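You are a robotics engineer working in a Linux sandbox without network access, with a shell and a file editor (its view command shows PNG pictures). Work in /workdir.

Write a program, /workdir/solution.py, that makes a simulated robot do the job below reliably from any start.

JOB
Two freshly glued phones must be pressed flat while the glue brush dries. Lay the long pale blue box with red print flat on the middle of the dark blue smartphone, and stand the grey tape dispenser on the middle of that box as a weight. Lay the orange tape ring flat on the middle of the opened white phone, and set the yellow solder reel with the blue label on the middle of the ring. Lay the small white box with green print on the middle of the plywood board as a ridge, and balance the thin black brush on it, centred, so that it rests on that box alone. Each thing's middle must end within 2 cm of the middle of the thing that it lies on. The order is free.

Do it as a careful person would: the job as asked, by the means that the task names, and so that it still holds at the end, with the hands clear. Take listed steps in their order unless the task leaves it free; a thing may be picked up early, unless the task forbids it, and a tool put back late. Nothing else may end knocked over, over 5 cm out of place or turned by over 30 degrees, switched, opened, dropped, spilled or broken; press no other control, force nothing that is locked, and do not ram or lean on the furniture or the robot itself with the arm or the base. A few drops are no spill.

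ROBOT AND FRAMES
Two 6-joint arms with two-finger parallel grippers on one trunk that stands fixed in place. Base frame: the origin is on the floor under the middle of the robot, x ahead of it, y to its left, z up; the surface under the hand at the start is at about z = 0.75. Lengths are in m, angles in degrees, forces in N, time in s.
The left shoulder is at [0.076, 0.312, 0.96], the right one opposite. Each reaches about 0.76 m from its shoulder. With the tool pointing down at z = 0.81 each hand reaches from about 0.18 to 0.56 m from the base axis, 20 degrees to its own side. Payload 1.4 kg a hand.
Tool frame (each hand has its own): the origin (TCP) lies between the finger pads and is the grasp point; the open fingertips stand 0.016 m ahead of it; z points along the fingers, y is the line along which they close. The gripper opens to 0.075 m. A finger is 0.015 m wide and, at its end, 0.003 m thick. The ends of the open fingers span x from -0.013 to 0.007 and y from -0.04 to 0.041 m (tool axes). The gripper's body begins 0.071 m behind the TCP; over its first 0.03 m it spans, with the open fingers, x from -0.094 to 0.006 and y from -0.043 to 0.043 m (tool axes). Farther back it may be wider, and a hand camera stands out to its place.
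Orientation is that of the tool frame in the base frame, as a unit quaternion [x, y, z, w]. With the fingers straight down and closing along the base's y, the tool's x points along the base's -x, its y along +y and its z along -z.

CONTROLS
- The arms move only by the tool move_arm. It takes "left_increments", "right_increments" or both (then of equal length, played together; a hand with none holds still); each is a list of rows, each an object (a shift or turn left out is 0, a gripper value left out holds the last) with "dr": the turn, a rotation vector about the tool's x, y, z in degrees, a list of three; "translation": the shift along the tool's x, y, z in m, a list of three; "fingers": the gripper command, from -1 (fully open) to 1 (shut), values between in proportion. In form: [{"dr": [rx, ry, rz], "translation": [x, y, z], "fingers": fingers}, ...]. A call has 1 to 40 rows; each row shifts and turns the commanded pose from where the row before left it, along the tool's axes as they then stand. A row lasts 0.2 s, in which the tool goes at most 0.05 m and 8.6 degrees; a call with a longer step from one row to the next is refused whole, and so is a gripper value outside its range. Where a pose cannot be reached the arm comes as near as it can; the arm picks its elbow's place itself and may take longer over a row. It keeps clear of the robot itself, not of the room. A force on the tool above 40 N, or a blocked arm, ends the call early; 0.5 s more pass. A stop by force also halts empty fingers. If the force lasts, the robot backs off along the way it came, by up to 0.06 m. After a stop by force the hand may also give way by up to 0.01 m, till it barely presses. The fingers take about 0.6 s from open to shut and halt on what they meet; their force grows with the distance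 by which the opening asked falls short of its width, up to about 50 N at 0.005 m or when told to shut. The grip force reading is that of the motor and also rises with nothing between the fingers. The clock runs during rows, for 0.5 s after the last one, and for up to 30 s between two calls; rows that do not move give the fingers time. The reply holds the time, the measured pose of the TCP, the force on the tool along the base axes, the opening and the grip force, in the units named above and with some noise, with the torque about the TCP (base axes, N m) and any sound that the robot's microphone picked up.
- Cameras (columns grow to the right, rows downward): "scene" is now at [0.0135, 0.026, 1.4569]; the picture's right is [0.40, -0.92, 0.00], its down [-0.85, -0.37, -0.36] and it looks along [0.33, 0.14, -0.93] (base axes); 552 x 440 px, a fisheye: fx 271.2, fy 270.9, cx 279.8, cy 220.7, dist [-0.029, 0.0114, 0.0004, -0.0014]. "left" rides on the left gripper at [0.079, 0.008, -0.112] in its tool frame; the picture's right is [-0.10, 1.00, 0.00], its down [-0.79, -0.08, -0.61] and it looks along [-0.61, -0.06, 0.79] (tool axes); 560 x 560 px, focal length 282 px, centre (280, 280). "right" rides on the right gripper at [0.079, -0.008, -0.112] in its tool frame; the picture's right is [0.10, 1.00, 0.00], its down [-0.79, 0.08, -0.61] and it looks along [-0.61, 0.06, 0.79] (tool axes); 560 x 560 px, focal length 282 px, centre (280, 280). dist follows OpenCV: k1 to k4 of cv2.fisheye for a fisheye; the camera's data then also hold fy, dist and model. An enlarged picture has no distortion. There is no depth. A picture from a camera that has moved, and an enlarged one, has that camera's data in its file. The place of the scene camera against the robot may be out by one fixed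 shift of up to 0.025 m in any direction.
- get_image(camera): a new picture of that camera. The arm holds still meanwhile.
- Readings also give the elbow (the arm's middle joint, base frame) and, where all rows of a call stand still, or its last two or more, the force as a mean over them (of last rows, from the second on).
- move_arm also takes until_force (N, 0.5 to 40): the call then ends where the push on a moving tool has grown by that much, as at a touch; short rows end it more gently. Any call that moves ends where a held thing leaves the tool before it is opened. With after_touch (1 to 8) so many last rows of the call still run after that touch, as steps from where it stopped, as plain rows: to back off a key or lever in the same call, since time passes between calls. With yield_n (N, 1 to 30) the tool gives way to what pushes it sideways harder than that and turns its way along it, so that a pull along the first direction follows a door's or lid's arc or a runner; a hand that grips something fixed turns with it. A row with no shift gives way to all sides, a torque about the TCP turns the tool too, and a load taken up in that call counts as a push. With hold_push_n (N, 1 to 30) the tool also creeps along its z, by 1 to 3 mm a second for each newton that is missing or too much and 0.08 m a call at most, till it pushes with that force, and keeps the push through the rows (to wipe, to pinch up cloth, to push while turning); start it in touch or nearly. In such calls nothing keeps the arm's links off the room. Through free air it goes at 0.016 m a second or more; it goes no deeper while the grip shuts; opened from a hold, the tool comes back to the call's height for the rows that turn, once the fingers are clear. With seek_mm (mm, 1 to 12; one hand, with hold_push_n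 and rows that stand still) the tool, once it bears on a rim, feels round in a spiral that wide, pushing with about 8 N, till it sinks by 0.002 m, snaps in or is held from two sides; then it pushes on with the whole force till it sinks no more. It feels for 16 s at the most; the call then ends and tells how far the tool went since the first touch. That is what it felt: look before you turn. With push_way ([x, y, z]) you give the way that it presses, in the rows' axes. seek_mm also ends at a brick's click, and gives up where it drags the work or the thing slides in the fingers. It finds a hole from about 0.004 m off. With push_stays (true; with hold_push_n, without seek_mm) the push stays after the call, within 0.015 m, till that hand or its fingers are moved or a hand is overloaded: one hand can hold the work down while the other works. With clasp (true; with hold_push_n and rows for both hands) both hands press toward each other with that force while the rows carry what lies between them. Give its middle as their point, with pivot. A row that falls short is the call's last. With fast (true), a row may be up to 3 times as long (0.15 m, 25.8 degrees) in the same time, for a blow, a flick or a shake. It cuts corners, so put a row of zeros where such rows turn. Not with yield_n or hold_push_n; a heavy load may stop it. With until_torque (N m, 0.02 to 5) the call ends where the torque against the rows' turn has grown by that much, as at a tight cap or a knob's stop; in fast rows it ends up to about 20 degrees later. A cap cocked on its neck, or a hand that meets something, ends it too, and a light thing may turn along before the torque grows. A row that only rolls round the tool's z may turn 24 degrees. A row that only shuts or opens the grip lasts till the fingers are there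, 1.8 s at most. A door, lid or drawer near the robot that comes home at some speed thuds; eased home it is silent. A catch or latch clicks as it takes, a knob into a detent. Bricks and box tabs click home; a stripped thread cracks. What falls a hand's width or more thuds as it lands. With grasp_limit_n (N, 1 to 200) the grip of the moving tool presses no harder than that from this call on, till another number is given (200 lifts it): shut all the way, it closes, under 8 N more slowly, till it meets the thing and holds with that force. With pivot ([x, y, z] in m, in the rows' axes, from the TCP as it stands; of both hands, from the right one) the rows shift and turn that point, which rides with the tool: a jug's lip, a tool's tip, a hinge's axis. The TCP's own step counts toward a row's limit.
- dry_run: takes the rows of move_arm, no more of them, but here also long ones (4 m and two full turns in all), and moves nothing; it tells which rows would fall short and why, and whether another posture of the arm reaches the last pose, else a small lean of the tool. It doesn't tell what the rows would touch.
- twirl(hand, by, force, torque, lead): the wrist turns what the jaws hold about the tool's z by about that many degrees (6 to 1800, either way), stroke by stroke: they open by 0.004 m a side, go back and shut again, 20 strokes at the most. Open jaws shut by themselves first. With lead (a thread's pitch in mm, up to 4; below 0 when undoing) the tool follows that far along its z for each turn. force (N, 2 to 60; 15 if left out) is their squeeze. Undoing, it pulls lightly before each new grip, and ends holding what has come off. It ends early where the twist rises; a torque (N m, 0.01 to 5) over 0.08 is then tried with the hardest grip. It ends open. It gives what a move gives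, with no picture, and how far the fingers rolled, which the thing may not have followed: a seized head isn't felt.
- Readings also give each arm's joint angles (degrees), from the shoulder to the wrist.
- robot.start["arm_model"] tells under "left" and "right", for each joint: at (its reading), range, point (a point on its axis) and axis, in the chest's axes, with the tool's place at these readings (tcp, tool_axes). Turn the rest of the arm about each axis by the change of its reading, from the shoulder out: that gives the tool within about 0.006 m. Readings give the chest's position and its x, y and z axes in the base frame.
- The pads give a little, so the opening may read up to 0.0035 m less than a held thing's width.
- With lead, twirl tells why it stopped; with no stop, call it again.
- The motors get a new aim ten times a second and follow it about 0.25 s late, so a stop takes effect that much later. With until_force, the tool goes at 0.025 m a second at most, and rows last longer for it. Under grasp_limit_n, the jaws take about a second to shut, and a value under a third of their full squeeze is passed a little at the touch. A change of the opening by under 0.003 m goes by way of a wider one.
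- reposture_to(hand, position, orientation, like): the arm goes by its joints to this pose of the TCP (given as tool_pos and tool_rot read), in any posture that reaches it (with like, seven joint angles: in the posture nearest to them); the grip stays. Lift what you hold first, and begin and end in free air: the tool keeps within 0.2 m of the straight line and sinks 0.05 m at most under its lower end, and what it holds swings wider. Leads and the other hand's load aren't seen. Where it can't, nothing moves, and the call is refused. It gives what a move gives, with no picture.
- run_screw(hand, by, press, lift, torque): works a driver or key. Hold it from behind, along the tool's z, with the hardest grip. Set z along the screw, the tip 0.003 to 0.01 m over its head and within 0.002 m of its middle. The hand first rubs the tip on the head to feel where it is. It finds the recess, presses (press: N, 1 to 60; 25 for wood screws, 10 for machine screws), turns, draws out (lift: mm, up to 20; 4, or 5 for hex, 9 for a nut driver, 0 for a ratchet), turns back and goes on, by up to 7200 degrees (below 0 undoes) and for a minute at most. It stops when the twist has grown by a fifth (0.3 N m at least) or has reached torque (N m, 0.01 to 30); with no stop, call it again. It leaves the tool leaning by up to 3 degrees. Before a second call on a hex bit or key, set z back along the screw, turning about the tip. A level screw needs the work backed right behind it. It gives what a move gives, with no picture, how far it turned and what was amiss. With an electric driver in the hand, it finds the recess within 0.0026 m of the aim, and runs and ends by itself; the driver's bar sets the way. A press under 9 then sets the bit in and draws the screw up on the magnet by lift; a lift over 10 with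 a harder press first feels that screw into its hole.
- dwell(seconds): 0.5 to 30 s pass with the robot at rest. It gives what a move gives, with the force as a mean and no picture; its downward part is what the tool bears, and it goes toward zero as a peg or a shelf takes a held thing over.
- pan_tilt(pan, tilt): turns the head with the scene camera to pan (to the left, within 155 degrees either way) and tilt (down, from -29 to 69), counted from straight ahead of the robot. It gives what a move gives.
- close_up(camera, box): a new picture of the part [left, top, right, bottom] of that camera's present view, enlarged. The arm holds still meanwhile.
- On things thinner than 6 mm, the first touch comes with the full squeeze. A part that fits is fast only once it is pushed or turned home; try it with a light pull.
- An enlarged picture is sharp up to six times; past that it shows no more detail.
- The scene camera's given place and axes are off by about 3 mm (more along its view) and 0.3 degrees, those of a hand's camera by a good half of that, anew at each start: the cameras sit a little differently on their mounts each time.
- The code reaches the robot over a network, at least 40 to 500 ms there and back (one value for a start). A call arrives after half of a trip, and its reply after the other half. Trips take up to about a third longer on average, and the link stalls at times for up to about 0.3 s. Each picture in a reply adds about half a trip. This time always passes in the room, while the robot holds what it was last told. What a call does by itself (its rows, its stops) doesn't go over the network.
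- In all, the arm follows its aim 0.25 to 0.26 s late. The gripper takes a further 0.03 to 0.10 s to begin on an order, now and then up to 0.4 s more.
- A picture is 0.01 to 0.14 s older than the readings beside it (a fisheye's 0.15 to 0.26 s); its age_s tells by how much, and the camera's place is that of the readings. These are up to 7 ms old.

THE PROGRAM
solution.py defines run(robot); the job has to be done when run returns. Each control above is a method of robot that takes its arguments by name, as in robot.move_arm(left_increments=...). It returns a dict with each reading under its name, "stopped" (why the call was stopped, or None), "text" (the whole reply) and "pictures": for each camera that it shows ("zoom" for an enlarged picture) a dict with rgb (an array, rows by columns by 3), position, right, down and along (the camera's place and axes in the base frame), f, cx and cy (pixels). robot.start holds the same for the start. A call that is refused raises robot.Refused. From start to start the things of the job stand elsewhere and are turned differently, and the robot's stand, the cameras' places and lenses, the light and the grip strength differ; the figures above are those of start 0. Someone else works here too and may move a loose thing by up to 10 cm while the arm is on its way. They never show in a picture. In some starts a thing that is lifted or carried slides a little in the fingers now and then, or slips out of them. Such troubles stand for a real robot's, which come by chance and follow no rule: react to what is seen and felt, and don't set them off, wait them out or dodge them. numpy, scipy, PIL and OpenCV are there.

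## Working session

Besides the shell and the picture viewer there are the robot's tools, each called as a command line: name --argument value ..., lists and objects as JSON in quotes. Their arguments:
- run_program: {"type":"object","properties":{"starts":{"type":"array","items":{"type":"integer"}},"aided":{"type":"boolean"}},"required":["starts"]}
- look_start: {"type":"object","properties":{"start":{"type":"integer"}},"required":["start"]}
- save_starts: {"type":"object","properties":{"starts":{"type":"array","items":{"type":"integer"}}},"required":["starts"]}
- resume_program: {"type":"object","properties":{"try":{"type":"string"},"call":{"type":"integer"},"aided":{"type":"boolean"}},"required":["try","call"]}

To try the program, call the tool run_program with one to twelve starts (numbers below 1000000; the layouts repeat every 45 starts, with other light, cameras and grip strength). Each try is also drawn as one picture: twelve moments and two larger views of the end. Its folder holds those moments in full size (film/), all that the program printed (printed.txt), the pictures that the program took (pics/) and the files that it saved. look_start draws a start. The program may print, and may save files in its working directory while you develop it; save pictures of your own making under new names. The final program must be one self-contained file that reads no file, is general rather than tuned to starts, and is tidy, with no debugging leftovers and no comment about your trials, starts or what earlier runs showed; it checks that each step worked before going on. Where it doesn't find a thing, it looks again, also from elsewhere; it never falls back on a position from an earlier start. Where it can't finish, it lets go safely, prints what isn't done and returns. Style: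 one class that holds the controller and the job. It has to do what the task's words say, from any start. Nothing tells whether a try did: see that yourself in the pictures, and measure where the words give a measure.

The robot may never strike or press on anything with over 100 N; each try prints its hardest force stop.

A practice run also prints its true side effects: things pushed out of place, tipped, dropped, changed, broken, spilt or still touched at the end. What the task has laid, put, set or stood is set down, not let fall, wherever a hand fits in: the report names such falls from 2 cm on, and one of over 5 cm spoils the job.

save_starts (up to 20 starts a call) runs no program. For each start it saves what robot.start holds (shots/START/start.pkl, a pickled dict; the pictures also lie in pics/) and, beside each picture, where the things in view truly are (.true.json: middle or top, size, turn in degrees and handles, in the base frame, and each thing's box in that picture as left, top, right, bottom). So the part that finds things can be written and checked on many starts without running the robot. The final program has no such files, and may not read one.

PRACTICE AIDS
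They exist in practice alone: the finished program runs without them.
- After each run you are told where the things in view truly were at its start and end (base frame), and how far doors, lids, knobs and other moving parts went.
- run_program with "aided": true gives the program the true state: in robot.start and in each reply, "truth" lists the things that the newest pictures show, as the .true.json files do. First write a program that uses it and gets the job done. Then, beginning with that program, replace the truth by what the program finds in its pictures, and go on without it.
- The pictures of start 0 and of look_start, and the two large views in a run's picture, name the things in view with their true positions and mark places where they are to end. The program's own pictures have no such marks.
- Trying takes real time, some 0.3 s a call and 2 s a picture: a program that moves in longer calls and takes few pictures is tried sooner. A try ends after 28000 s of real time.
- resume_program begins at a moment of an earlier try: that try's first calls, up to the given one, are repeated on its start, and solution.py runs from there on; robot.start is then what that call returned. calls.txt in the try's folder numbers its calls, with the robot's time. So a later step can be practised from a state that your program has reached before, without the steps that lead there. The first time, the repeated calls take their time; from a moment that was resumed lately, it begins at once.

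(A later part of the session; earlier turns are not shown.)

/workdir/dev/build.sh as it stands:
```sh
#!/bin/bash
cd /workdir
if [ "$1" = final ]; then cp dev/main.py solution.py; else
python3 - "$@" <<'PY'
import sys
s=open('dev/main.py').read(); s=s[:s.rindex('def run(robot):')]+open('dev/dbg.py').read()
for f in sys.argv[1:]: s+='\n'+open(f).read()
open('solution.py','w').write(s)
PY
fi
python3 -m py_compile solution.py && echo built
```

```bash
cd /workdir && sed -n 760,1072p dev/main.py
```

```text
        for corner in min(routes, key=lambda route: route[0])[1]:
            if min(self.gap(corner, self.pose(hand)), self.gap(corner, goal)) > 0.003:
                self.go(hand, corner, 0.008, pace)
        self.go(hand, goal, within, pace)

    def park(self, hand):
        """Take an empty hand out of the head's view."""
        if self.gap(self.pose(hand), PARKED[hand]) > 0.05:
            self.travel(hand, PARKED[hand], 0.03)

    # ------------------------------------------------------------------ planning

    def hardship(self, hand, grip, poses, lift):
        """The cost of poses in which a hand grips or releases a thing and lifts; infinite where it can't."""
        sag = SAG * grip["weight"]
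        slack = np.minimum(self.slack(hand, poses), self.slack(hand, self.moved(hand, poses, lift + sag, sag)))
        costs = np.full(len(poses), np.inf)
        if (slack > 0).any():
            poses = poses[slack > 0]
            room = self.headroom(poses, self.gripper_points(grip["opening"] / 1000), self.heights(0.002, grip["name"]))
            roll = self.wrap(poses[:, 3] - self.outward(hand, poses))
            costs[slack > 0] = (2 * (1 - slack[slack > 0].clip(0, 1)) ** 2 + 0.15 * roll ** 2
                                + np.where(room < -0.012, np.inf, -500 * np.minimum(room + 0.001, 0)))
        return costs

    def holds(self, grip):
        """The hand's poses, in a thing's own frame, that give a grip, and their costs."""
        headings = np.arange(0, 360, 7.5 if THINGS[grip["name"]].get("round") else 180)
        banks = np.arange(-grip["bank"], grip["bank"] + 1, 2)
        ways = np.meshgrid(grip["shifts"], grip["tips"], headings, np.arange(-30, grip["tilt"] + 1, 5), banks)
        shift, tip, *angles = (way.ravel() for way in ways)
        heading, tilt, bank = np.radians(angles)
        height = tip + 4 * np.abs(np.sin(tilt)) + (grip["opening"] / 2 + 3) * np.abs(np.sin(bank))
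        holds = np.c_[shift / 1000, 0 * shift, height / 1000, heading, tilt, bank]
        holds[:, :2] += grip["rim"] / 1000 * self.way(heading - np.sign(bank) * np.pi / 2)
        holds[:, :3] -= self.axes(holds) @ FINGERTIP
        costs = 2 * (tilt - 0.3) ** 2 + 6 * bank ** 2 + np.abs(shift) / 30 + (tip - grip["tips"][0]) / 20
        straining = np.maximum(np.abs(bank) - np.radians(max(grip["bank"] - 7, 0)), 0)
        return holds, costs + grip["cost"] + 60 * straining ** 2

    def levelled(self, holds):
        """Holds without their bank: a pinched wall lines up with the fingers, and turns with them."""
        level = holds * (1, 1, 1, 1, 1, 0)
        level[..., :3] += (self.axes(holds) - self.axes(level)) @ FINGERTIP
        return level

    def holding(self, places, holds):
        """The hand's poses at which things, so held, are at these places."""
        cos, sin = np.cos(places[..., 3]), np.sin(places[..., 3])
        x, y, z, heading, tilt, bank = np.moveaxis(holds, -1, 0)
        return np.stack(np.broadcast_arrays(places[..., 0] + cos * x - sin * y, places[..., 1] + sin * x + cos * y,
                                            places[..., 2] + z, places[..., 3] + heading, tilt, bank), -1)

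    def goals(self, name, target):
        """The places, and their costs, in which a thing may end on a support or on a spot."""
        turns = np.radians(np.arange(0, 360, 10))
        if not isinstance(target, str):
            return np.c_[np.tile(target[:3], (len(turns), 1)), turns], np.zeros(len(turns))
        under = self.places[target]
        places = np.c_[np.tile((*under[:2], self.top(target)), (len(turns), 1)), under[3] + turns]
        if name == "reel":
            places[:, :2] -= REEL_TAIL * self.way(places[:, 3])
        best, weight = TURNS.get(name, (0, 0))
        return places, weight * np.abs(np.sin(turns - np.radians(best)))

    def setting_costs(self, hand, grip, holds, target):
        """The goals of a thing, and the cost of each (columns) for each hold (rows)."""
        goals, costs = self.goals(grip["name"], target)
        poses = self.holding(goals[None], holds[:, None])
        return goals, self.hardship(hand, grip, poses.reshape(-1, 6), 0.025).reshape(len(holds), -1) + costs

    def best_hold(self, hand, grip, place, target, like=None):
        """The cheapest (cost, hold) for taking a thing from a place to a target; like a pose, if one is given."""
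        holds, costs = self.holds(grip)
        poses = self.holding(place, holds)
        costs += self.hardship(hand, grip, poses, 0.05)
        if like is not None:
            costs += 2 * np.abs(self.wrap(poses - like)[:, 3:]).sum(1)
        best = np.argsort(costs)[:300]
        goals, more = self.setting_costs(hand, grip, self.levelled(holds[best]), target)
        costs = costs[best] + (more + 0.1 * np.abs(self.wrap(goals[:, 3] - place[3]))).min(1)
        return costs.min(), holds[best[costs.argmin()]]

    def plan(self, name, place, target):
        """The cheapest (cost, hold, hand, grip) for taking a thing from a place to a target."""
        return min(((*self.best_hold(hand, grip, place, target), hand, grip)
                    for hand in ARM_BASES for grip in GRIPS if grip["name"] == name), key=lambda option: option[0])

    def spare_spots(self, name):
        """Free spots on which a thing may wait: where it first lay, or on the board."""
        spots = [self.homes[name]]
        if "board" in self.places:
            middles = np.array([(x, 0, self.size("board")[2]) for x in (0, -0.09, 0.09)])
            spots += [np.r_[middle, 0] for middle in self.put(middles, self.places["board"])]
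        heights = self.heights(self.size(name)[1] / 2 + 0.004, name)
        return [spot for spot in spots if np.linalg.norm((spot - self.places[name])[:2]) > 0.05
                and self.height_at(heights, spot) < spot[2] + 0.002]

    # ------------------------------------------------------------------ handling things

    def follow_held(self):
        """Keep the place of a held thing in step with the hand."""
        if self.held:
            pose, hold = self.pose(self.held["hand"]), self.held["hold"]
            yaw = pose[3] - hold[3]
            self.places[self.held["name"]] = np.r_[pose[:3] - self.turn(yaw) @ hold[:3], yaw]

    def lookout(self, hand, pose):
        """A pose within reach from which a hand's camera overlooks the given one."""
        poses = np.array([self.moved(hand, pose, 0.09, -back) for back in np.arange(0, 0.1, 0.01)])
        return poses[np.argmax(self.slack(hand, poses).clip(max=0.7))]

    def hovering(self, hand, pose, up):
        """A pose over the given one; higher where a tilt brings the camera low."""
        return self.moved(hand, pose, up + 0.11 * max(pose[4] - 0.6, 0))

    def find_again(self, hand, name):
        if not self.track(self.look(hand), name):
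            raise RuntimeError(f"the {name} is not where it was")

    def press(self, hand, force, rows=6):
        """Let a hand sink till it presses; a little inward too, since a pressing arm slides outward."""
        pose = self.pose(hand)
        way = self.as_read(hand, pose)[1].T @ (self.moved(hand, pose, -1, -0.4) - pose)[:3]
        self.command(hand, [{}] * rows, hold_push_n=force, push_way=(way / np.linalg.norm(way)).tolist())

    def approach(self, hand, grip, hold, target):
        """Bring the open fingers round a thing, aiming anew at each look on the way down; gives the hold."""
        name = grip["name"]
        self.set_fingers(hand, grip["opening"] / 1000)
        pose = self.holding(self.places[name], hold)
        self.travel(hand, self.lookout(hand, pose), 0.01)
        for _ in range(6):
            self.find_again(hand, name)
            cost, hold = self.best_hold(hand, grip, self.places[name], target, pose)
            if cost == np.inf:
                raise RuntimeError(f"the {hand} hand cannot take the {name} from where it is")
            pose = self.holding(self.places[name], hold)
            above = self.hovering(hand, pose, self.size(name)[2] + 0.018 - grip["tips"][0] / 1000)
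            if self.gap(self.pose(hand), above) < 0.007:
                self.go(hand, self.moved(hand, pose, 0.001 if grip["tips"][0] else 0.003), 0.002, 0.012)
                return hold
            self.travel(hand, above, 0.002)
        raise RuntimeError(f"the {hand} hand does not come to rest over the {name}")

    def draw_in(self, hand):
        """Draw what lies under the shut fingertips a little nearer."""
        self.press(hand, 1)
        self.go(hand, self.moved(hand, self.pose(hand), -0.002, -0.016), 0.007, 0.006)
        self.go(hand, self.moved(hand, self.pose(hand), 0.03), 0.012, 0.012)

    def pick(self, hand, grip, hold):
        """Shut the fingers on a thing, check that they have it, and lift it."""
        name, width = grip["name"], grip["width"] / 1000
        for opening in (width + 0.006, 0) if grip["rim"] else (0,):
            if not grip["tips"][0]:
                self.press(hand, 2)
            self.set_fingers(hand, opening, grasp_limit_n=grip["squeeze"])
        if abs(self.width(hand) - width) > 0.006:
            raise RuntimeError(f"the fingers did not close on the {name}")
        pose, place = self.pose(hand), self.places[name]
        heading = pose[3] - place[3] if THINGS[name].get("round") else hold[3]
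        ahead = (pose[:2] - place[:2]) @ self.way(pose[3])
        spot = ahead * self.way(heading) + grip["rim"] / 1000 * self.way(heading - np.sign(hold[5]) * np.pi / 2)
        height = self.levelled(pose)[2] - place[2]
        self.held = dict(name=name, hand=hand, grip=grip, origin=place, hold=np.r_[spot, height, heading, pose[4], 0])
        sag = SAG * grip["weight"]
        self.step_to(hand, self.moved(hand, pose, sag + 0.008, sag)[None], 0.008)
        self.go(hand, self.moved(hand, pose, 0.02), 0.006, 0.012)

    def set_down(self, target):
        """Carry the held thing over its target, aiming anew at each look, and set it down."""
        name, hand, grip, hold = (self.held[key] for key in ("name", "hand", "grip", "hold"))
        for looks in range(6):
            goals, costs = self.setting_costs(hand, grip, hold[None], target)
            costs = costs[0] + (2 if looks else 0.1) * np.abs(self.wrap(goals[:, 3] - self.places[name][3]))
            if costs.min() == np.inf:
                raise RuntimeError(f"the {hand} hand cannot bring the {name} to its place")
            goal = goals[costs.argmin()]
            pose = self.holding(goal, hold)
            above = self.hovering(hand, pose, 0.02)
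            if looks and self.gap(self.pose(hand), above) < 0.008:
                break
            self.travel(hand, above, 0.003)
            if isinstance(target, str):
                self.find_again(hand, target)
            else:
                self.look(hand)
        else:
            raise RuntimeError(f"the {name} does not come to rest over its place")
        self.go(hand, self.moved(hand, pose, 0.005), 0.002, 0.01)
        self.release(goal[2])

    def release(self, level):
        """Lower the held thing until it stands, let go of it and lift the hand clear."""
        name, hand, grip = (self.held[key] for key in ("name", "hand", "grip"))
        self.press(hand, 2 + grip["weight"] / 2, 6 + grip["weight"])
        self.places[name][2] = level
        self.held = None
        self.set_fingers(hand, grip["opening"] / 1000)
        self.go(hand, self.moved(hand, self.pose(hand), self.size(name)[2] + 0.02), 0.012, 0.02)

    def transfer(self, name, targets):
        """Bring a thing to the first of the targets that a hand can serve with ease, or else to the easiest."""
        plans = []
        for target in targets:
            cost, *plan = self.plan(name, self.places[name], target)
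            plans.append((cost + (0 if isinstance(target, str) else 1.2), *plan, target))
            if cost < 3:
                break
        cost, hold, hand, grip, target = min(plans, key=lambda plan: plan[0], default=(np.inf,) * 5)
        if cost == np.inf:
            raise RuntimeError(f"no hand can bring the {name} to its place")
        self.working = hand, grip
        hold = self.approach(hand, grip, hold, target)
        if grip["width"]:
            self.pick(hand, grip, hold)
            self.set_down(target)
            self.placings[name] += isinstance(target, str)
        else:
            self.draw_in(hand)

    def advance(self, name):
        """One step toward a thing's place: clear it, pass it to the other hand's side, or place it."""
        if load := self.load(name):
            self.transfer(load[0], self.spare_spots(load[0]))
        else:
            relays = (spot for spot in self.spare_spots(name) if self.plan(name, spot, JOB[name])[0] < 3)
            self.transfer(name, itertools.chain([JOB[name]], relays))

    def still_held(self):
        hand, grip = self.working
        return self.held is not None and self.width(hand) > grip["width"] / 1000 - 0.006

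    def recover(self):
        """After a trouble: set down what is still held, back where it was if possible, and lift the hand clear."""
        hand, grip = self.working
        name = grip["name"]
        for spot in [self.held["origin"], *self.spare_spots(name)] if self.held else []:
            if self.still_held():
                self.attempt(self.set_down, spot)
        if self.still_held():
            level = float(self.height_at(self.heights(0.015, name), self.places[name]))
            self.attempt(self.go, hand, self.moved(hand, self.pose(hand), level + 0.005 - self.places[name][2]))
            self.attempt(self.release, level)
        self.held = None
        self.set_fingers(hand, max(grip["opening"] / 1000, self.width(hand)))
        self.go(hand, self.moved(hand, self.pose(hand), self.size(name)[2] + 0.02), 0.012, 0.02)

    # ------------------------------------------------------------------ the job

    def miss(self, name):
        """How far a thing's middle is from the middle of its support; infinite unless it lies on it."""
        if name not in self.places or JOB[name] not in self.places or name not in self.load(JOB[name]):
            return np.inf
        middle = self.places[name][:2] + (REEL_TAIL * self.way(self.places[name][3]) if name == "reel" else 0)
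        return np.linalg.norm(middle - self.places[JOB[name]][:2])

    def is_done(self, name):
        """Whether a thing is well placed; the bar is higher while another go at it is cheap."""
        cheap = name in self.places and self.placings[name] < 3 and self.tries[name] < 8 and not self.load(name)
        return self.miss(name) < (NEAR[name] / 1000 if cheap else 0.016)

    def next_thing(self):
        for name, support in JOB.items():
            ready = name in self.places and support in self.places and (support not in JOB or self.is_done(support))
            if ready and not self.is_done(name) and self.tries[name] < 10:
                return name
        return None

    def attempt(self, step, *arguments):
        """Whether a step went through; a trouble is told and ends the step alone."""
        try:
            step(*arguments)
        except (RuntimeError, ValueError, cv2.error, self.robot.Refused) as trouble:
            print(f"Trouble: {trouble}.")
            return False
        return True

    def look_around(self, hand):
        """Search the table for missing things with a hand's camera, from several sides."""
        for distance, heading in SEARCH_POSES:
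            if len(self.places) < len(THINGS):
                heading *= np.sign(ARM_BASES[hand][1])
                spot = ARM_BASES[hand][:2] + distance * self.way(heading)
                self.travel(hand, np.r_[spot, 0.9, heading, 0.8 * distance, 0], 0.02)
                self.find_missing(self.look(hand))

    def take_stock(self):
        """Look the table over with the hands out of the way, and from elsewhere if something is missing."""
        for hand in ARM_BASES:
            self.attempt(self.park, hand)
        self.survey(self.head_tiles() if self.tile_boxes else self.set_up_head())
        if len(self.places) < len(THINGS) and self.searches < 4:
            self.searches += 1
            for hand in ARM_BASES:
                self.attempt(self.look_around, hand)
                self.attempt(self.park, hand)

    def run(self):
        self.attempt(self.take_stock)
        while name := self.next_thing():
            self.tries[name] += 1
            self.working = None
            if not self.attempt(self.advance, name) and self.working:
                self.attempt(self.recover)
            self.attempt(self.take_stock)
        undone = [f"the {name} is not on the middle of the {JOB[name]}" for name in JOB if not self.is_done(name)]
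        print("Not done: " + "; ".join(undone) + "." if undone else "The job is done.")


def run(robot):
    PhonePress(robot).run()
```

```bash
cd /workdir && cat dev/dbg.py dev/ed.py dev/x_ring.py dev/mock.py dev/rep.py
```

```text
# ---- development wrapper (not part of the final program)
import pickle, time, traceback
np.set_printoptions(precision=1, suppress=True, linewidth=200)
TN={'blue cable box':'blue box','blue smartphone':'smartphone','tape dispenser':'dispenser','heat tape roll':'ring','solder reel':'reel','opened white phone':'white phone','small white cable box':'white box','plywood work board':'board','black board brush':'brush'}
def fp(p): return '[%s]'%' '.join('%.0f'%v for v in np.r_[np.array(p[:3])*1000,np.degrees(p[3:])])
class Spy:
    def __init__(s,r): s.r=r; s.start=r.start; s.Refused=r.Refused; s.n=0; s.truth={}; s.last=None
    def __getattr__(s,k):
        def f(**kw):
            s.n+=1; o=getattr(s.r,k)(**kw); s.last=o
            for t in o.get('truth',[]):
                if t['name'] in TN: s.truth[TN[t['name']]]=t
            return o
        return f
class Dbg(PhonePress):
    def __init__(s,robot):
        super().__init__(Spy(robot)); s.log=open('dbg.txt','w'); s.k=0; s.t0=time.time()
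    def say(s,*a): print('%3d %5.1f'%(s.robot.n,s.state['time']),*a,file=s.log,flush=True)
    def snap(s,tag,**kw):
        pickle.dump(dict(places={k:v.copy() for k,v in s.places.items()},errors=dict(s.errors),held=s.held,drop=s.camera_drop,truth=dict(s.robot.truth),
            state={k:v for k,v in s.state.items() if k not in('pictures','truth')},**kw),open('%03d_%s.pkl'%(s.robot.n,tag),'wb'))
    def survey(s,tiles):
        s.snap('survey'); super().survey(tiles)
        s.say('SURVEY drop %.0f real %.0f'%(s.camera_drop*1000,time.time()-s.t0),'; '.join('%s %s'%(n,fp(p)) for n,p in s.places.items()))
        T=s.robot.truth
        if 'board' in T and 'board' in s.places:
            s.off=np.median([(s.places[n][:2]-T[n]['centre'][:2])*1000 for n in T if n in s.places],0)
            s.say('   errs',' '.join(n+s.tr(n) for n in s.places),'TRUE',{n:round(1000*np.hypot(*(np.array(T[n]['centre'][:2])-T[JOB[n]]['centre'][:2]))) for n in JOB if n in T and JOB[n] in T and s.miss(n)<1})
        s.say('   miss',{n:round(float(s.miss(n))*1000,1) for n in JOB if s.miss(n)<1},'missing',[n for n in THINGS if n not in s.places])
    def fit(s,view,name,guess,*a):
        o=super().fit(view,name,guess,*a); s.fits.append(o); return o
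    fits=[]
    def tr(s,name):
        t=s.robot.truth.get(name)
        if t is None or name not in s.places: return ''
        return '(%.0f %.0f)'%tuple((s.places[name][:2]-t['centre'][:2])*1000-s.off)
    off=np.zeros(2)
    def track(s,view,name):
        s.fits=[]; old=s.places[name].copy(); ok=super().track(view,name); f0,f=s.fits[:2]
        mv=s.places[name]-old
        if view is not s.table_view or f[0]<1.3 and f0[1]>.35 or not ok or np.abs(mv[:2]).max()>.004:
            best=max(s.fits[2:],key=lambda f:f[0]*(f[1]>.35)) if len(s.fits)>2 else None
            s.say('   track',name,ok,'stay %.2f seen %.2f'%f0[:2],'best %.2f'%f[0],fp(f[2]-old),'MOVED '+fp(mv) if mv.any() else '','' if best is None else 'search %.2f %.2f %s'%(best[0],best[1],fp(best[2]-old)),s.tr(name))
        return ok
    def landmarks(s,*a):
        o=super().landmarks(*a); s.marks.append(len(o[0])); return o
    def hand_picture(s,hand):
        o=super().hand_picture(hand); s.snap('look',hand=hand); s.regs=[]; return o
    def register(s,picture,hand,stages):
        s.marks=[]; e=super().register(picture,hand,stages)
        s.regs.append(e)
        if len(s.regs)==2:
            a,b=s.regs; x=max(s.regs,key=lambda r:r[0])[1]
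            s.say('  look',hand,a[0],b[0],np.degrees(x[:3]),x[3:]*1000,'DIFFER' if np.abs(a[1]-b[1])[3:].max()>.003 else '')
        return e
    def go(s,hand,goal,*a):
        n=s.robot.n
        try: super().go(hand,goal,*a)
        finally:
            d=s.pose(hand)-goal; d[3:]=s.wrap(d[3:])
            s.say('    go',hand,fp(goal),'off',fp(d),'calls',s.robot.n-n,'slack %.1f'%s.slack(hand,goal[None])[0],'F',np.array(s.state[hand+'_ft_force']))
    def command(s,hand,rows,**kw):
        try: super().command(hand,rows,**kw)
        finally:
            t=s.state['text']
            extra=[l for l in t.splitlines() if not l.startswith(('time','left_','right_','chest','head pan','truth','left joints allow','right joints allow','stops so far'))]
            if extra: s.say('      text:',' | '.join(extra)[:300])
    def press(s,hand,*a):
        p=s.pose(hand); super().press(hand,*a); s.say('    press',fp(s.pose(hand)-p),'F',np.array(s.state[hand+'_ft_force']))
    def set_fingers(s,hand,o,**kw):
        p=s.pose(hand); super().set_fingers(hand,o,**kw); s.say('    fingers %.0f -> %.1f'%(o*1000,s.width(hand)*1000),s.state[hand+'_finger_force'],fp(s.pose(hand)-p))
    def best_hold(s,hand,grip,place,target,*a):
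        o=super().best_hold(hand,grip,place,target,*a)
        if o[0]<99 and (a or np.allclose(place,s.places[grip['name']])): s.say('  plan',grip['name'],{20:'RIM',9:'HOOK',0:''}[grip['rim']],target if isinstance(target,str) else fp(target),'%.2f'%o[0],hand,fp(s.holding(place,o[1])))
        return o
    def look_around(s,hand): s.say('LOOK AROUND',hand); super().look_around(hand)
    def advance(s,name):
        s.say('ADVANCE',name,fp(s.places[name]))
        try: super().advance(name)
        except Exception as e:
            s.say('TROUBLE',repr(e)); raise
def run(robot):
    Dbg(robot).run()
class Ed:
    def __init__(s,f='/workdir/dev/main.py'): s.f=f; s.s=open(f).read()
    def rep(s,a,b,n=1):
        assert s.s.count(a)==n,(s.s.count(a),a); s.s=s.s.replace(a,b)
    def between(s,a,b,new):
        i=s.s.index(a); j=s.s.index(b,i); s.s=s.s[:i]+new+s.s[j:]
    def save(s): open(s.f,'w').write(s.s)
JOB={"ring":"white phone"}
class X(Dbg):
    def peek(s, hand, tag):
        o=s.robot.get_image(camera=hand); p=s.pose(hand); tip=p[:3]+s.axes(p)@FINGERTIP
        import PIL.Image; PIL.Image.fromarray(o['pictures'][hand]['rgb']).save('peek_%03d_%s.png'%(s.robot.n,tag))
        t=s.robot.truth['ring']; c=np.array(t['centre'])*1000+np.r_[s.off,0]
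        s.say('   PEEK',tag,'tip',tip*1000,np.degrees(p[3:]),'ring',c,'rel',(c-tip*1000)@s.turn(p[3]))
    def set_fingers(s,hand,o,**kw):
        if kw and o: s.peek(hand,'pressed')
        super().set_fingers(hand,o,**kw)
        if kw: s.peek(hand,'closed')
    def pick(s,hand,*a):
        s.peek(hand,'down'); super().pick(hand,*a); s.peek(hand,'lifted')
    def release(s,l):
        s.peek(s.held['hand'],'over'); super().release(l)
def run(robot): X(robot).run()
# kinematic mock: runs the whole job logic on the saved layouts, without pictures
from rep import *
def layout(s):
    T={}
    for k in (s,s+45):
      if os.path.exists(f'/workdir/shots/{k}'):
        for c in ['scene','left','right']:
            for t in json.load(open(f'/workdir/shots/{k}/pics/000_{c}.true.json'))['things']:
                if t['name'] in TN: T[TN[t['name']]]=t
    yaw={'dispenser':180,'brush':180,'reel':-90,'smartphone':90}
    pl={n:np.array([*t['centre'][:2],.75,np.radians(t['yaw']+yaw.get(n,0))]) for n,t in T.items()}
    if 'reel' in pl: pl['reel'][0]-=.015
    else: pl['reel']=pl['white phone']+(.035,-.131,0,-np.pi/2)
    return pl
class Mock:
    class Refused(Exception): pass
    def __init__(s):
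        s.start={'stopped':None,'time':0}
        for h,p in (('left',[.26,.47,.98]),('right',[.32,-.09,.96])): s.start.update({h+'_tool_pos':p,h+'_tool_rot':[0,1,0,0],h+'_grip_width':.075})
        s.st=dict(s.start); s.worst=9
    def move_arm(s,**k):
        h='left' if 'left_increments' in k else 'right'; st=s.st=dict(s.st); P=s.P
        p,R=np.array(st[h+'_tool_pos']),Rotation.from_quat(st[h+'_tool_rot'])
        assert 0<len(k[h+'_increments'])<=40
        for r in k[h+'_increments']:
            t,d=np.array(r.get('translation',[0,0,0.])),np.array(r.get('dr',[0,0,0.])); assert np.linalg.norm(t)<=.05 and np.linalg.norm(d)<=8.6
            p=p+R.apply(t); R=R*Rotation.from_rotvec(np.radians(d))
            if 'fingers' in r:
                w=(1-r['fingers'])/2*.075
                if w==0 and P.working:
                    for n in JOB:
                        if np.linalg.norm(P.places[n][:2]-p[:2])<.045 and abs(p[2]-P.places[n][2]-.018)<.018 and not P.load(n): w=P.working[1]['width']/1000
                st[h+'_grip_width']=w
            st[h+'_tool_pos'],st[h+'_tool_rot']=p,R.as_quat(); P.state=st
            s.worst=min(s.worst,P.slack(h,P.pose(h)[None])[0])
        st['time']+=.2*len(k[h+'_increments'])+.5
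        return st
class M(PhonePress):
    def set_up_head(s): pass
    def head_tiles(s): pass
    def survey(s,t): pass
    def look(s,h): pass
    def track(s,v,n): return True
    def check_hold(s,*a): pass
    def look_around(s,h): pass
    def draw_in(s,h):
        s.out.append('HOOK %s'%fp(s.pose(h))); super().draw_in(h); s.places['ring']=s.moved(h,s.places['ring'],0,-.016)
    def best_hold(s,*a):
        o=super().best_hold(*a); s.cost=o[0]; return o
    def approach(s,h,g,hold,t):
        s.t=t; return super().approach(h,g,hold,t)
    def pick(s,h,g,hold):
        n=g['name']; super().pick(h,g,hold); s.out.append('%s%s %s%.0f%s %.1f'%(n[:2]+n[-1],'' if isinstance(s.t,str) else '>SPOT',h[0],np.degrees(hold[4]),' RIM%.0f'%np.degrees(hold[5]) if g['rim'] else '',s.cost))
if __name__=='__main__':
  import io,contextlib
  for k in eval(sys.argv[1]):
    R=Mock(); P=R.P=M(R); P.out=[]; P.places=layout(k); P.homes=dict(P.places); b=io.StringIO()
    for h in P.errors: P.errors[h]=np.array(eval(sys.argv[2])) if len(sys.argv)>2 else np.zeros(6)
    with contextlib.redirect_stdout(b): P.run()
    print(k,'|'.join(P.out),'w%.1f'%R.worst,b.getvalue().replace('The job is done.\n','').replace('\n',' ')[:300],flush=True)
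# offline replay of recorded tries
import sys,glob,json,pickle,time,os
sys.path.insert(0,'/workdir/dev')
from PIL import Image
from main import *
import main
from mont import mont
np.set_printoptions(precision=2,suppress=True,linewidth=200)
TN={'blue cable box':'blue box','blue smartphone':'smartphone','tape dispenser':'dispenser','heat tape roll':'ring','solder reel':'reel','opened white phone':'white phone','small white cable box':'white box','plywood work board':'board','black board brush':'brush'}
def fp(p): return '[%s]'%' '.join('%.0f'%v for v in np.r_[np.array(p[:3])*1000,np.degrees(p[3:])])
def loadpic(f):
    d={k:(np.array(v) if isinstance(v,list) else v) for k,v in json.load(open(f[:-4]+'.json')).items()}
    d['rgb']=np.array(Image.open(f).convert('RGB')); return d
class Fake:
    Refused=KeyError
    start={}
    def get_image(s,camera): return dict(s.state,pictures={camera:s.pic})
def events(run):
    run=glob.glob('/workdir/runs/'+run)[0]
    pics=[f for f in sorted(glob.glob(run+'/pics/*.png')) if not os.path.basename(f).startswith('000')]
    zooms=[f for f in pics if 'zoom' in f]; hands=[f for f in pics if 'left' in f or 'right' in f]
    out=[]
    for f in sorted(glob.glob(run+'/[0-9]*.pkl')):
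        n,tag=os.path.basename(f)[:-4].split('_'); d=pickle.load(open(f,'rb')); d['n']=int(n); d['tag']=tag
        if tag=='survey': d['files'],zooms=zooms[:6],zooms[6:]
        elif tag=='look': d['files'],hands=hands[:1],hands[1:]
        out.append(d)
    return out
def restore(d,P=None):
    P=P or PhonePress(Fake())
    P.places={k:v.copy() for k,v in d['places'].items()}; P.errors=dict(d['errors']); P.held=d['held']; P.camera_drop=d['drop']; P.state=P.robot.state=d['state']
    return P
def view_at(run,n):
    ev=events(run); i=[k for k,d in enumerate(ev) if d['n']==n][0]; j=max(k for k in range(i+1) if ev[k]['tag']=='survey')
    P=restore(ev[j]); v=P.table_view=P.mosaic([loadpic(f) for f in ev[j]['files']])
    if i==j: return P,v
    restore(ev[j+1],P); v['bare']=P.bare(v['shown'],v['eye'],P.places); P.table_detail={c:P.detail(v['rgb'],v['bare'],c) for c in (1,2)}
    restore(ev[i],P); P.registered_at={h:P.pose(h) for h in P.errors}; P.robot.pic=loadpic(ev[i]['files'][0])
    return P,P.look(ev[i]['hand'])
def crop(P,v,name,pl,k=3,hw=(110,110),draw=True):
    c=P.on_map(v['eye'],pl[:3]+[0,0,P.size(name)[2]/2]); o=c-hw
    im=cv2.warpAffine(v['rgb'].clip(0,255).astype(np.uint8),np.array([[1/k,0,o[1]],[0,1/k,o[0]]]),(int(2*hw[1]*k),int(2*hw[0]*k)),flags=cv2.INTER_CUBIC|cv2.WARP_INVERSE_MAP)
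    if draw:
        for p in (P.on_map(v['eye'],P.put(P.edge_points(name,pl,v['eye'])[0],pl))-o)*k: cv2.circle(im,(int(p[1]),int(p[0])),1,(0,255,0),-1)
        if draw==2:
          for i,(col,sh,reg) in enumerate(THINGS[name]['paint']):
            for p in (P.on_map(v['eye'],P.put(P.region_points(reg)[::3],pl))-o)*k: cv2.circle(im,(int(p[1]),int(p[0])),1,[(255,0,255),(0,0,255),(0,255,255),(255,0,0)][i%4],-1)
    return im
def parts(P,v,name,pl):
    out=[]
    for col,sh,reg in THINGS[name]['paint']:
        t=P.sample(v,(*v['tones'][:3],P.colour(v,col)),P.region_points(reg),pl[None])
        out.append('%s %.2f: '%(col,t[3].mean())+' '.join(f%tuple(np.percentile(x,[20,80])) for x,f in zip(t,('%3d-%3d','%5.2f/%5.2f','%5.2f/%5.2f'))))
    return ' | '.join(out)
def cached(pat='*'):
    for f in sorted(glob.glob('/workdir/cache/%s.pkl'%pat)):
        d=pickle.load(open(f,'rb')); P=PhonePress(Fake()); P.places=d['places']
        yield os.path.basename(f)[:-4],P,P.make_view(d['rgb'].astype(np.float32),np.unpackbits(d['shown']).reshape(MAP_SHAPE)>0,d['eye'])
```

```bash
cd /workdir && dev/build.sh
```

```text
built
```

run_program --starts '[188,151,163,173,174,175]' --aided true

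```text
start 188: the program ran to its end; ended at 350 s after 267 calls; force stops 0; side effects: none; picture: runs/019_start188/film.png
truly, at the start (base frame, m): blue cable box middle [0.445, 0.163, 0.762], turned 90.0 degrees; blue smartphone middle [0.61, 0.068, 0.754], turned -180.0 degrees; tape dispenser middle [0.568, 0.361, 0.791], turned -180.0 degrees; heat tape roll middle [0.715, 0.072, 0.756], turned 156.0 degrees; opened white phone middle [0.63, -0.15, 0.753], turned 90.0 degrees; solder reel middle [0.68, -0.281, 0.763], turned 90.0 degrees; small white cable box middle [0.457, -0.269, 0.765], turned 90.0 degrees; plywood work board middle [0.408, -0.064, 0.754], turned -83.0 degrees; black board brush middle [0.542, -0.4, 0.758], turned -180.0 degrees; phone battery middle [0.63, -0.178, 0.754], turned 92.0 degrees; red screwdriver middle [0.45, 0.461, 0.756], turned 90.0 degrees; steel tweezers middle [0.367, -0.49, 0.754], turned 90.0 degrees
truly, at the end (base frame, m): blue cable box middle [0.612, 0.068, 0.771], turned 130.0 degrees; blue smartphone middle [0.61, 0.068, 0.754], turned -180.0 degrees; tape dispenser middle [0.608, 0.074, 0.819], turned 129.0 degrees; heat tape roll middle [0.634, -0.148, 0.762], turned 173.0 degrees; opened white phone middle [0.63, -0.15, 0.753], turned 90.0 degrees; solder reel middle [0.646, -0.144, 0.781], turned 89.0 degrees; small white cable box middle [0.402, -0.07, 0.774], turned 57.0 degrees; plywood work board middle [0.408, -0.064, 0.754], turned -83.0 degrees; black board brush middle [0.404, -0.071, 0.797], turned 147.0 degrees; steel tweezers middle [0.367, -0.49, 0.754], turned 90.0 degrees; tweezers leg middle [0.373, -0.5, 0.754], turned to -0.0 degrees (shut 0.0, open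 5.0); red screwdriver middle [0.45, 0.461, 0.756], turned 90.0 degrees; pale phone mid-frame middle [0.47, -0.5, 0.753], turned 90.0 degrees
truly, parts that move: tweezers leg turns from 0 (shut) to 5 (open) degrees: -0 at the start, -0 to -0 on the way, -0 at the end; phone louder key slides from 0 (shut) to 1 (open) mm: -0 at the start, -0 to -0 on the way, -0 at the end; phone quieter key slides from 0 (shut) to 1 (open) mm: -0 at the start, -0 to -0 on the way, -0 at the end; far board screw turns from 0 (shut) to 360 (open) degrees: 0 at the start, 0 to 0 on the way, 0 at the end; phone power key slides from 0 (shut) to 1 (open) mm: -0 at the start, -0 to -0 on the way, -0 at the end
The job is done.

start 151: the program ran to its end; ended at 292 s after 256 calls; force stops 0; side effects: none; picture: runs/019_start151/film.png
truly, at the start (base frame, m): blue cable box middle [0.266, 0.284, 0.762], turned 90.0 degrees; blue smartphone middle [0.51, 0.168, 0.754], turned -180.0 degrees; tape dispenser middle [0.473, 0.444, 0.791], turned 180.0 degrees; heat tape roll middle [0.731, 0.112, 0.756], turned 76.0 degrees; opened white phone middle [0.53, -0.05, 0.753], turned 90.0 degrees; solder reel middle [0.58, -0.181, 0.763], turned 90.0 degrees; small white cable box middle [0.272, -0.172, 0.765], turned 90.0 degrees; plywood work board middle [0.3, 0.054, 0.754], turned 130.0 degrees; black board brush middle [0.327, -0.288, 0.758], turned -180.0 degrees; phone battery middle [0.53, -0.078, 0.754], turned 92.0 degrees; tweezers leg middle [0.273, -0.4, 0.754], turned to -0.0 degrees (shut 0.0, open 5.0); steel tweezers middle [0.267, -0.39, 0.754], turned 90.0 degrees; dark phone mid-frame middle [0.64, 0.295, 0.753], turned 82.0 degrees;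 red screwdriver middle [0.35, 0.561, 0.756], turned 90.0 degrees; pale phone mid-frame middle [0.37, -0.4, 0.753], turned 90.0 degrees
truly, at the end (base frame, m): blue cable box middle [0.503, 0.166, 0.771], turned 89.0 degrees; blue smartphone middle [0.51, 0.168, 0.754], turned 180.0 degrees; tape dispenser middle [0.502, 0.158, 0.819], turned 89.0 degrees; heat tape roll middle [0.528, -0.052, 0.762], turned 79.0 degrees; opened white phone middle [0.53, -0.05, 0.753], turned 90.0 degrees; solder reel middle [0.536, -0.051, 0.781], turned 96.0 degrees; small white cable box middle [0.297, 0.055, 0.774], turned 110.0 degrees; plywood work board middle [0.3, 0.054, 0.754], turned 130.0 degrees; black board brush middle [0.327, -0.288, 0.758], turned -180.0 degrees; steel tweezers middle [0.267, -0.39, 0.754], turned 90.0 degrees; tweezers leg middle [0.273, -0.4, 0.754], turned to -0.0 degrees (shut 0.0, open 5.0); red screwdriver middle [0.35, 0.561, 0.756], turned 90.0 degrees; pale phone mid-frame middle [0.37, -0.4, 0.753], turned 90.0 degrees; white adaptor box middle [0.515, -0.5, 0.78], turned 86.0 degrees
truly, parts that move: tweezers leg turns from 0 (shut) to 5 (open) degrees: -0 at the start, -0 to -0 on the way, -0 at the end; far board screw turns from 0 (shut) to 360 (open) degrees: 0 at the start, 0 to 0 on the way, 0 at the end; near board screw turns from 0 (shut) to 360 (open) degrees: 0 at the start, 0 to 0 on the way, 0 at the end; phone louder key slides from 0 (shut) to 1 (open) mm: -0 at the start, -0 to -0 on the way, -0 at the end; phone quieter key slides from 0 (shut) to 1 (open) mm: -0 at the start, -0 to -0 on the way, -0 at the end; phone power key slides from 0 (shut) to 1 (open) mm: -0 at the start, -0 to -0 on the way, -0 at the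 end
Trouble: no hand can bring the brush to its place.
Trouble: no hand can bring the brush to its place.
Trouble: no hand can bring the brush to its place.
Trouble: no hand can bring the brush to its place.
Trouble: no hand can bring the brush to its place.
Trouble: no hand can bring the brush to its place.
Trouble: no hand can bring the brush to its place.
Trouble: no hand can bring the brush to its place.
Trouble: no hand can bring the brush to its place.
Trouble: no hand can bring the brush to its place.
Not done: the brush is not on the middle of the white box.

start 163: the program ran to its end; ended at 983 s after 542 calls; force stops 0; side effects: none; picture: runs/019_start163/film.png
truly, at the start (base frame, m): blue cable box middle [0.329, 0.148, 0.762], turned 90.0 degrees; blue smartphone middle [0.51, 0.067, 0.754], turned 180.0 degrees; tape dispenser middle [0.478, 0.352, 0.792], turned -180.0 degrees; heat tape roll middle [0.604, -0.019, 0.756], turned -107.0 degrees; opened white phone middle [0.53, -0.15, 0.753], turned 90.0 degrees; solder reel middle [0.58, -0.281, 0.763], turned 90.0 degrees; small white cable box middle [0.355, -0.289, 0.765], turned 90.0 degrees; plywood work board middle [0.321, -0.08, 0.754], turned -142.0 degrees; black board brush middle [0.435, -0.376, 0.758], turned 180.0 degrees; phone battery middle [0.53, -0.178, 0.754], turned 91.0 degrees; dark phone mid-frame middle [0.64, 0.195, 0.753], turned 82.0 degrees; red screwdriver middle [0.35, 0.461, 0.756], turned 90.0 degrees; tweezers leg middle [0.273, -0.5, 0.754], turned to -0.0 degrees (shut 0.0, open 5.0); steel tweezers middle [0.267, -0.49, 0.754], turned 90.0 degrees; pale phone mid-frame middle [0.37, -0.5, 0.753], turned 90.0 degrees
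truly, at the end (base frame, m): blue cable box middle [0.511, 0.069, 0.771], turned 91.0 degrees; blue smartphone middle [0.51, 0.068, 0.754], turned -180.0 degrees; tape dispenser middle [0.512, 0.073, 0.819], turned 91.0 degrees; heat tape roll middle [0.532, -0.15, 0.762], turned -113.0 degrees; opened white phone middle [0.53, -0.15, 0.753], turned 90.0 degrees; solder reel middle [0.538, -0.148, 0.781], turned 92.0 degrees; small white cable box middle [0.317, -0.087, 0.774], turned 59.0 degrees; plywood work board middle [0.321, -0.08, 0.754], turned -142.0 degrees; black board brush middle [0.285, -0.065, 0.789], turned 146.0 degrees; red screwdriver middle [0.35, 0.461, 0.756], turned 90.0 degrees; steel tweezers middle [0.267, -0.49, 0.754], turned 90.0 degrees; tweezers leg middle [0.273, -0.5, 0.754], turned to -0.0 degrees (shut 0.0, open 5.0); pale phone mid-frame middle [0.37, -0.5, 0.753], turned 90.0 degrees; phone battery middle [0.53, -0.178, 0.754], turned 91.0 degrees; white adaptor box middle [0.515, -0.6, 0.78], turned 86.0 degrees
truly, parts that move: tweezers leg turns from 0 (shut) to 5 (open) degrees: -0 at the start, -0 to -0 on the way, -0 at the end; far board screw turns from 0 (shut) to 360 (open) degrees: 0 at the start, 0 to 0 on the way, 0 at the end; near board screw turns from 0 (shut) to 360 (open) degrees: 0 at the start, 0 to 0 on the way, 0 at the end; phone louder key slides from 0 (shut) to 1 (open) mm: -0 at the start, -0 to -0 on the way, -0 at the end; phone quieter key slides from 0 (shut) to 1 (open) mm: -0 at the start, -0 to -0 on the way, -0 at the end; phone power key slides from 0 (shut) to 1 (open) mm: -0 at the start, -0 to -0 on the way, -0 at the end
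Trouble: no hand can bring the brush to its place.
Trouble: the brush is not where it was.
Trouble: the brush is not where it was.
Trouble: the brush is not where it was.
Trouble: the brush is not where it was.
Trouble: the brush is not where it was.
Trouble: the brush is not where it was.
Trouble: the fingers did not close on the brush.
Trouble: the brush is not where it was.
Not done: the brush is not on the middle of the white box.

start 173: the program ran to its end; ended at 578 s after 422 calls; force stops 0; side effects: none; picture: runs/019_start173/film.png
truly, at the start (base frame, m): blue cable box middle [0.45, 0.262, 0.762], turned 90.0 degrees; blue smartphone middle [0.61, 0.067, 0.754], turned 180.0 degrees; tape dispenser middle [0.562, 0.296, 0.788], turned -179.0 degrees; heat tape roll middle [0.7, 0.084, 0.756], turned 170.0 degrees; opened white phone middle [0.63, -0.15, 0.753], turned 90.0 degrees; solder reel middle [0.68, -0.281, 0.763], turned 90.0 degrees; small white cable box middle [0.461, -0.295, 0.765], turned 90.0 degrees; plywood work board middle [0.5, -0.05, 0.754], turned 90.0 degrees; black board brush middle [0.429, -0.412, 0.758], turned 180.0 degrees; red screwdriver middle [0.45, 0.461, 0.756], turned 90.0 degrees; phone battery middle [0.63, -0.178, 0.754], turned 91.0 degrees; steel tweezers middle [0.367, -0.49, 0.754], turned 90.0 degrees; tweezers leg middle [0.373, -0.5, 0.754], turned to -0.0 degrees (shut 0.0, open 5.0); pale phone mid-frame middle [0.47, -0.5, 0.753], turned 90.0 degrees
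truly, at the end (base frame, m): blue cable box middle [0.615, 0.067, 0.771], turned -40.0 degrees; blue smartphone middle [0.61, 0.067, 0.754], turned -180.0 degrees; tape dispenser middle [0.612, 0.073, 0.819], turned 140.0 degrees; heat tape roll middle [0.631, -0.148, 0.762], turned 166.0 degrees; opened white phone middle [0.629, -0.147, 0.753], turned 90.0 degrees; solder reel middle [0.643, -0.146, 0.781], turned 90.0 degrees; small white cable box middle [0.498, -0.056, 0.774], turned 51.0 degrees; plywood work board middle [0.5, -0.05, 0.754], turned 90.0 degrees; black board brush middle [0.467, -0.033, 0.789], turned 150.0 degrees; steel tweezers middle [0.367, -0.49, 0.754], turned 90.0 degrees; tweezers leg middle [0.373, -0.5, 0.754], turned to -0.0 degrees (shut 0.0, open 5.0); red screwdriver middle [0.45, 0.461, 0.756], turned 90.0 degrees; pale phone mid-frame middle [0.47, -0.5, 0.753], turned 90.0 degrees
truly, parts that move: tweezers leg turns from 0 (shut) to 5 (open) degrees: -0 at the start, -0 to -0 on the way, -0 at the end; phone louder key slides from 0 (shut) to 1 (open) mm: -0 at the start, -0 to -0 on the way, -0 at the end; phone quieter key slides from 0 (shut) to 1 (open) mm: -0 at the start, -0 to -0 on the way, -0 at the end; phone power key slides from 0 (shut) to 1 (open) mm: -0 at the start, -0 to -0 on the way, -0 at the end; far board screw turns from 0 (shut) to 360 (open) degrees: 0 at the start, 0 to 0 on the way, 0 at the end
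Trouble: the brush is not where it was.
Trouble: the brush is not where it was.
Trouble: the brush is not where it was.
Trouble: the brush is not where it was.
Trouble: the brush is not where it was.
Trouble: the brush is not where it was.
Trouble: the brush is not where it was.
Trouble: the brush is not where it was.
Trouble: the brush is not where it was.
Not done: the brush is not on the middle of the white box.

start 174: the program ran to its end; ended at 471 s after 300 calls; force stops 0; side effects: none; picture: runs/019_start174/film.png
truly, at the start (base frame, m): blue cable box middle [0.402, 0.286, 0.762], turned 90.0 degrees; blue smartphone middle [0.61, 0.117, 0.754], turned 180.0 degrees; tape dispenser middle [0.582, 0.332, 0.787], turned 180.0 degrees; heat tape roll middle [0.716, 0.049, 0.756], turned 82.0 degrees; opened white phone middle [0.63, -0.1, 0.753], turned 90.0 degrees; solder reel middle [0.68, -0.231, 0.763], turned 90.0 degrees; small white cable box middle [0.56, -0.227, 0.765], turned 90.0 degrees; plywood work board middle [0.43, 0.031, 0.754], turned -91.0 degrees; black board brush middle [0.478, -0.304, 0.758], turned 180.0 degrees; red screwdriver middle [0.45, 0.511, 0.756], turned 90.0 degrees; phone battery middle [0.63, -0.128, 0.754], turned 91.0 degrees; steel tweezers middle [0.367, -0.44, 0.754], turned 90.0 degrees; tweezers leg middle [0.373, -0.45, 0.754], turned to -0.0 degrees (shut 0.0, open 5.0); pale phone mid-frame middle [0.47, -0.45, 0.753], turned 90.0 degrees
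truly, at the end (base frame, m): blue cable box middle [0.607, 0.119, 0.771], turned 151.0 degrees; blue smartphone middle [0.61, 0.117, 0.754], turned 180.0 degrees; tape dispenser middle [0.604, 0.119, 0.819], turned 151.0 degrees; heat tape roll middle [0.638, -0.097, 0.762], turned 99.0 degrees; opened white phone middle [0.63, -0.1, 0.753], turned 90.0 degrees; solder reel middle [0.65, -0.089, 0.781], turned 104.0 degrees; small white cable box middle [0.426, 0.023, 0.774], turned 59.0 degrees; plywood work board middle [0.43, 0.031, 0.754], turned -91.0 degrees; black board brush middle [0.428, 0.023, 0.797], turned 149.0 degrees; steel tweezers middle [0.367, -0.44, 0.754], turned 90.0 degrees; tweezers leg middle [0.373, -0.45, 0.754], turned to -0.0 degrees (shut 0.0, open 5.0); red screwdriver middle [0.45, 0.511, 0.756], turned 90.0 degrees; pale phone mid-frame middle [0.47, -0.45, 0.753], turned 90.0 degrees
truly, parts that move: tweezers leg turns from 0 (shut) to 5 (open) degrees: -0 at the start, -0 to -0 on the way, -0 at the end; far board screw turns from 0 (shut) to 360 (open) degrees: 0 at the start, 0 to 0 on the way, 0 at the end; phone louder key slides from 0 (shut) to 1 (open) mm: -0 at the start, -0 to -0 on the way, -0 at the end; phone quieter key slides from 0 (shut) to 1 (open) mm: -0 at the start, -0 to -0 on the way, -0 at the end; phone power key slides from 0 (shut) to 1 (open) mm: -0 at the start, -0 to -0 on the way, -0 at the end
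Trouble: the right arm stopped: stopped in row 6 (right hand): the held thing left the tool; the commanded pose is now the measured one.
The job is done.

start 175: the program ran to its end; ended at 278 s after 222 calls; force stops 0; side effects: none; picture: runs/019_start175/film.png
truly, at the start (base frame, m): blue cable box middle [0.401, 0.076, 0.762], turned 90.0 degrees; blue smartphone middle [0.61, 0.067, 0.754], turned 180.0 degrees; tape dispenser middle [0.531, 0.296, 0.788], turned 180.0 degrees; heat tape roll middle [0.7, -0.101, 0.756], turned 176.0 degrees; opened white phone middle [0.63, -0.15, 0.753], turned 90.0 degrees; solder reel middle [0.68, -0.281, 0.763], turned 90.0 degrees; small white cable box middle [0.488, -0.248, 0.765], turned 90.0 degrees; plywood work board middle [0.5, -0.05, 0.754], turned 90.0 degrees; black board brush middle [0.474, -0.349, 0.758], turned 180.0 degrees; red screwdriver middle [0.45, 0.461, 0.756], turned 90.0 degrees; phone battery middle [0.63, -0.178, 0.754], turned 91.0 degrees; steel tweezers middle [0.367, -0.49, 0.754], turned 90.0 degrees; tweezers leg middle [0.373, -0.5, 0.754], turned to -0.0 degrees (shut 0.0, open 5.0); pale phone mid-frame middle [0.47, -0.5, 0.753], turned 90.0 degrees
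truly, at the end (base frame, m): blue cable box middle [0.61, 0.067, 0.771], turned 120.0 degrees; blue smartphone middle [0.61, 0.067, 0.754], turned 180.0 degrees; tape dispenser middle [0.614, 0.065, 0.819], turned 130.0 degrees; heat tape roll middle [0.636, -0.152, 0.762], turned 179.0 degrees; opened white phone middle [0.628, -0.15, 0.753], turned 91.0 degrees; solder reel middle [0.648, -0.149, 0.781], turned 93.0 degrees; small white cable box middle [0.497, -0.053, 0.774], turned 50.0 degrees; plywood work board middle [0.5, -0.05, 0.754], turned 90.0 degrees; black board brush middle [0.5, -0.056, 0.797], turned 140.0 degrees; steel tweezers middle [0.367, -0.49, 0.754], turned 90.0 degrees; tweezers leg middle [0.373, -0.5, 0.754], turned to -0.0 degrees (shut 0.0, open 5.0); red screwdriver middle [0.45, 0.461, 0.756], turned 90.0 degrees; pale phone mid-frame middle [0.47, -0.5, 0.753], turned 90.0 degrees
truly, parts that move: tweezers leg turns from 0 (shut) to 5 (open) degrees: -0 at the start, -0 to -0 on the way, -0 at the end; near board screw turns from 0 (shut) to 360 (open) degrees: 0 at the start, 0 to 0 on the way, 0 at the end; far board screw turns from 0 (shut) to 360 (open) degrees: 0 at the start, 0 to 0 on the way, 0 at the end; phone louder key slides from 0 (shut) to 1 (open) mm: -0 at the start, -0 to -0 on the way, -0 at the end; phone quieter key slides from 0 (shut) to 1 (open) mm: -0 at the start, -0 to -0 on the way, -0 at the end; phone power key slides from 0 (shut) to 1 (open) mm: -0 at the start, -0 to -0 on the way, -0 at the end
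The job is done.
```

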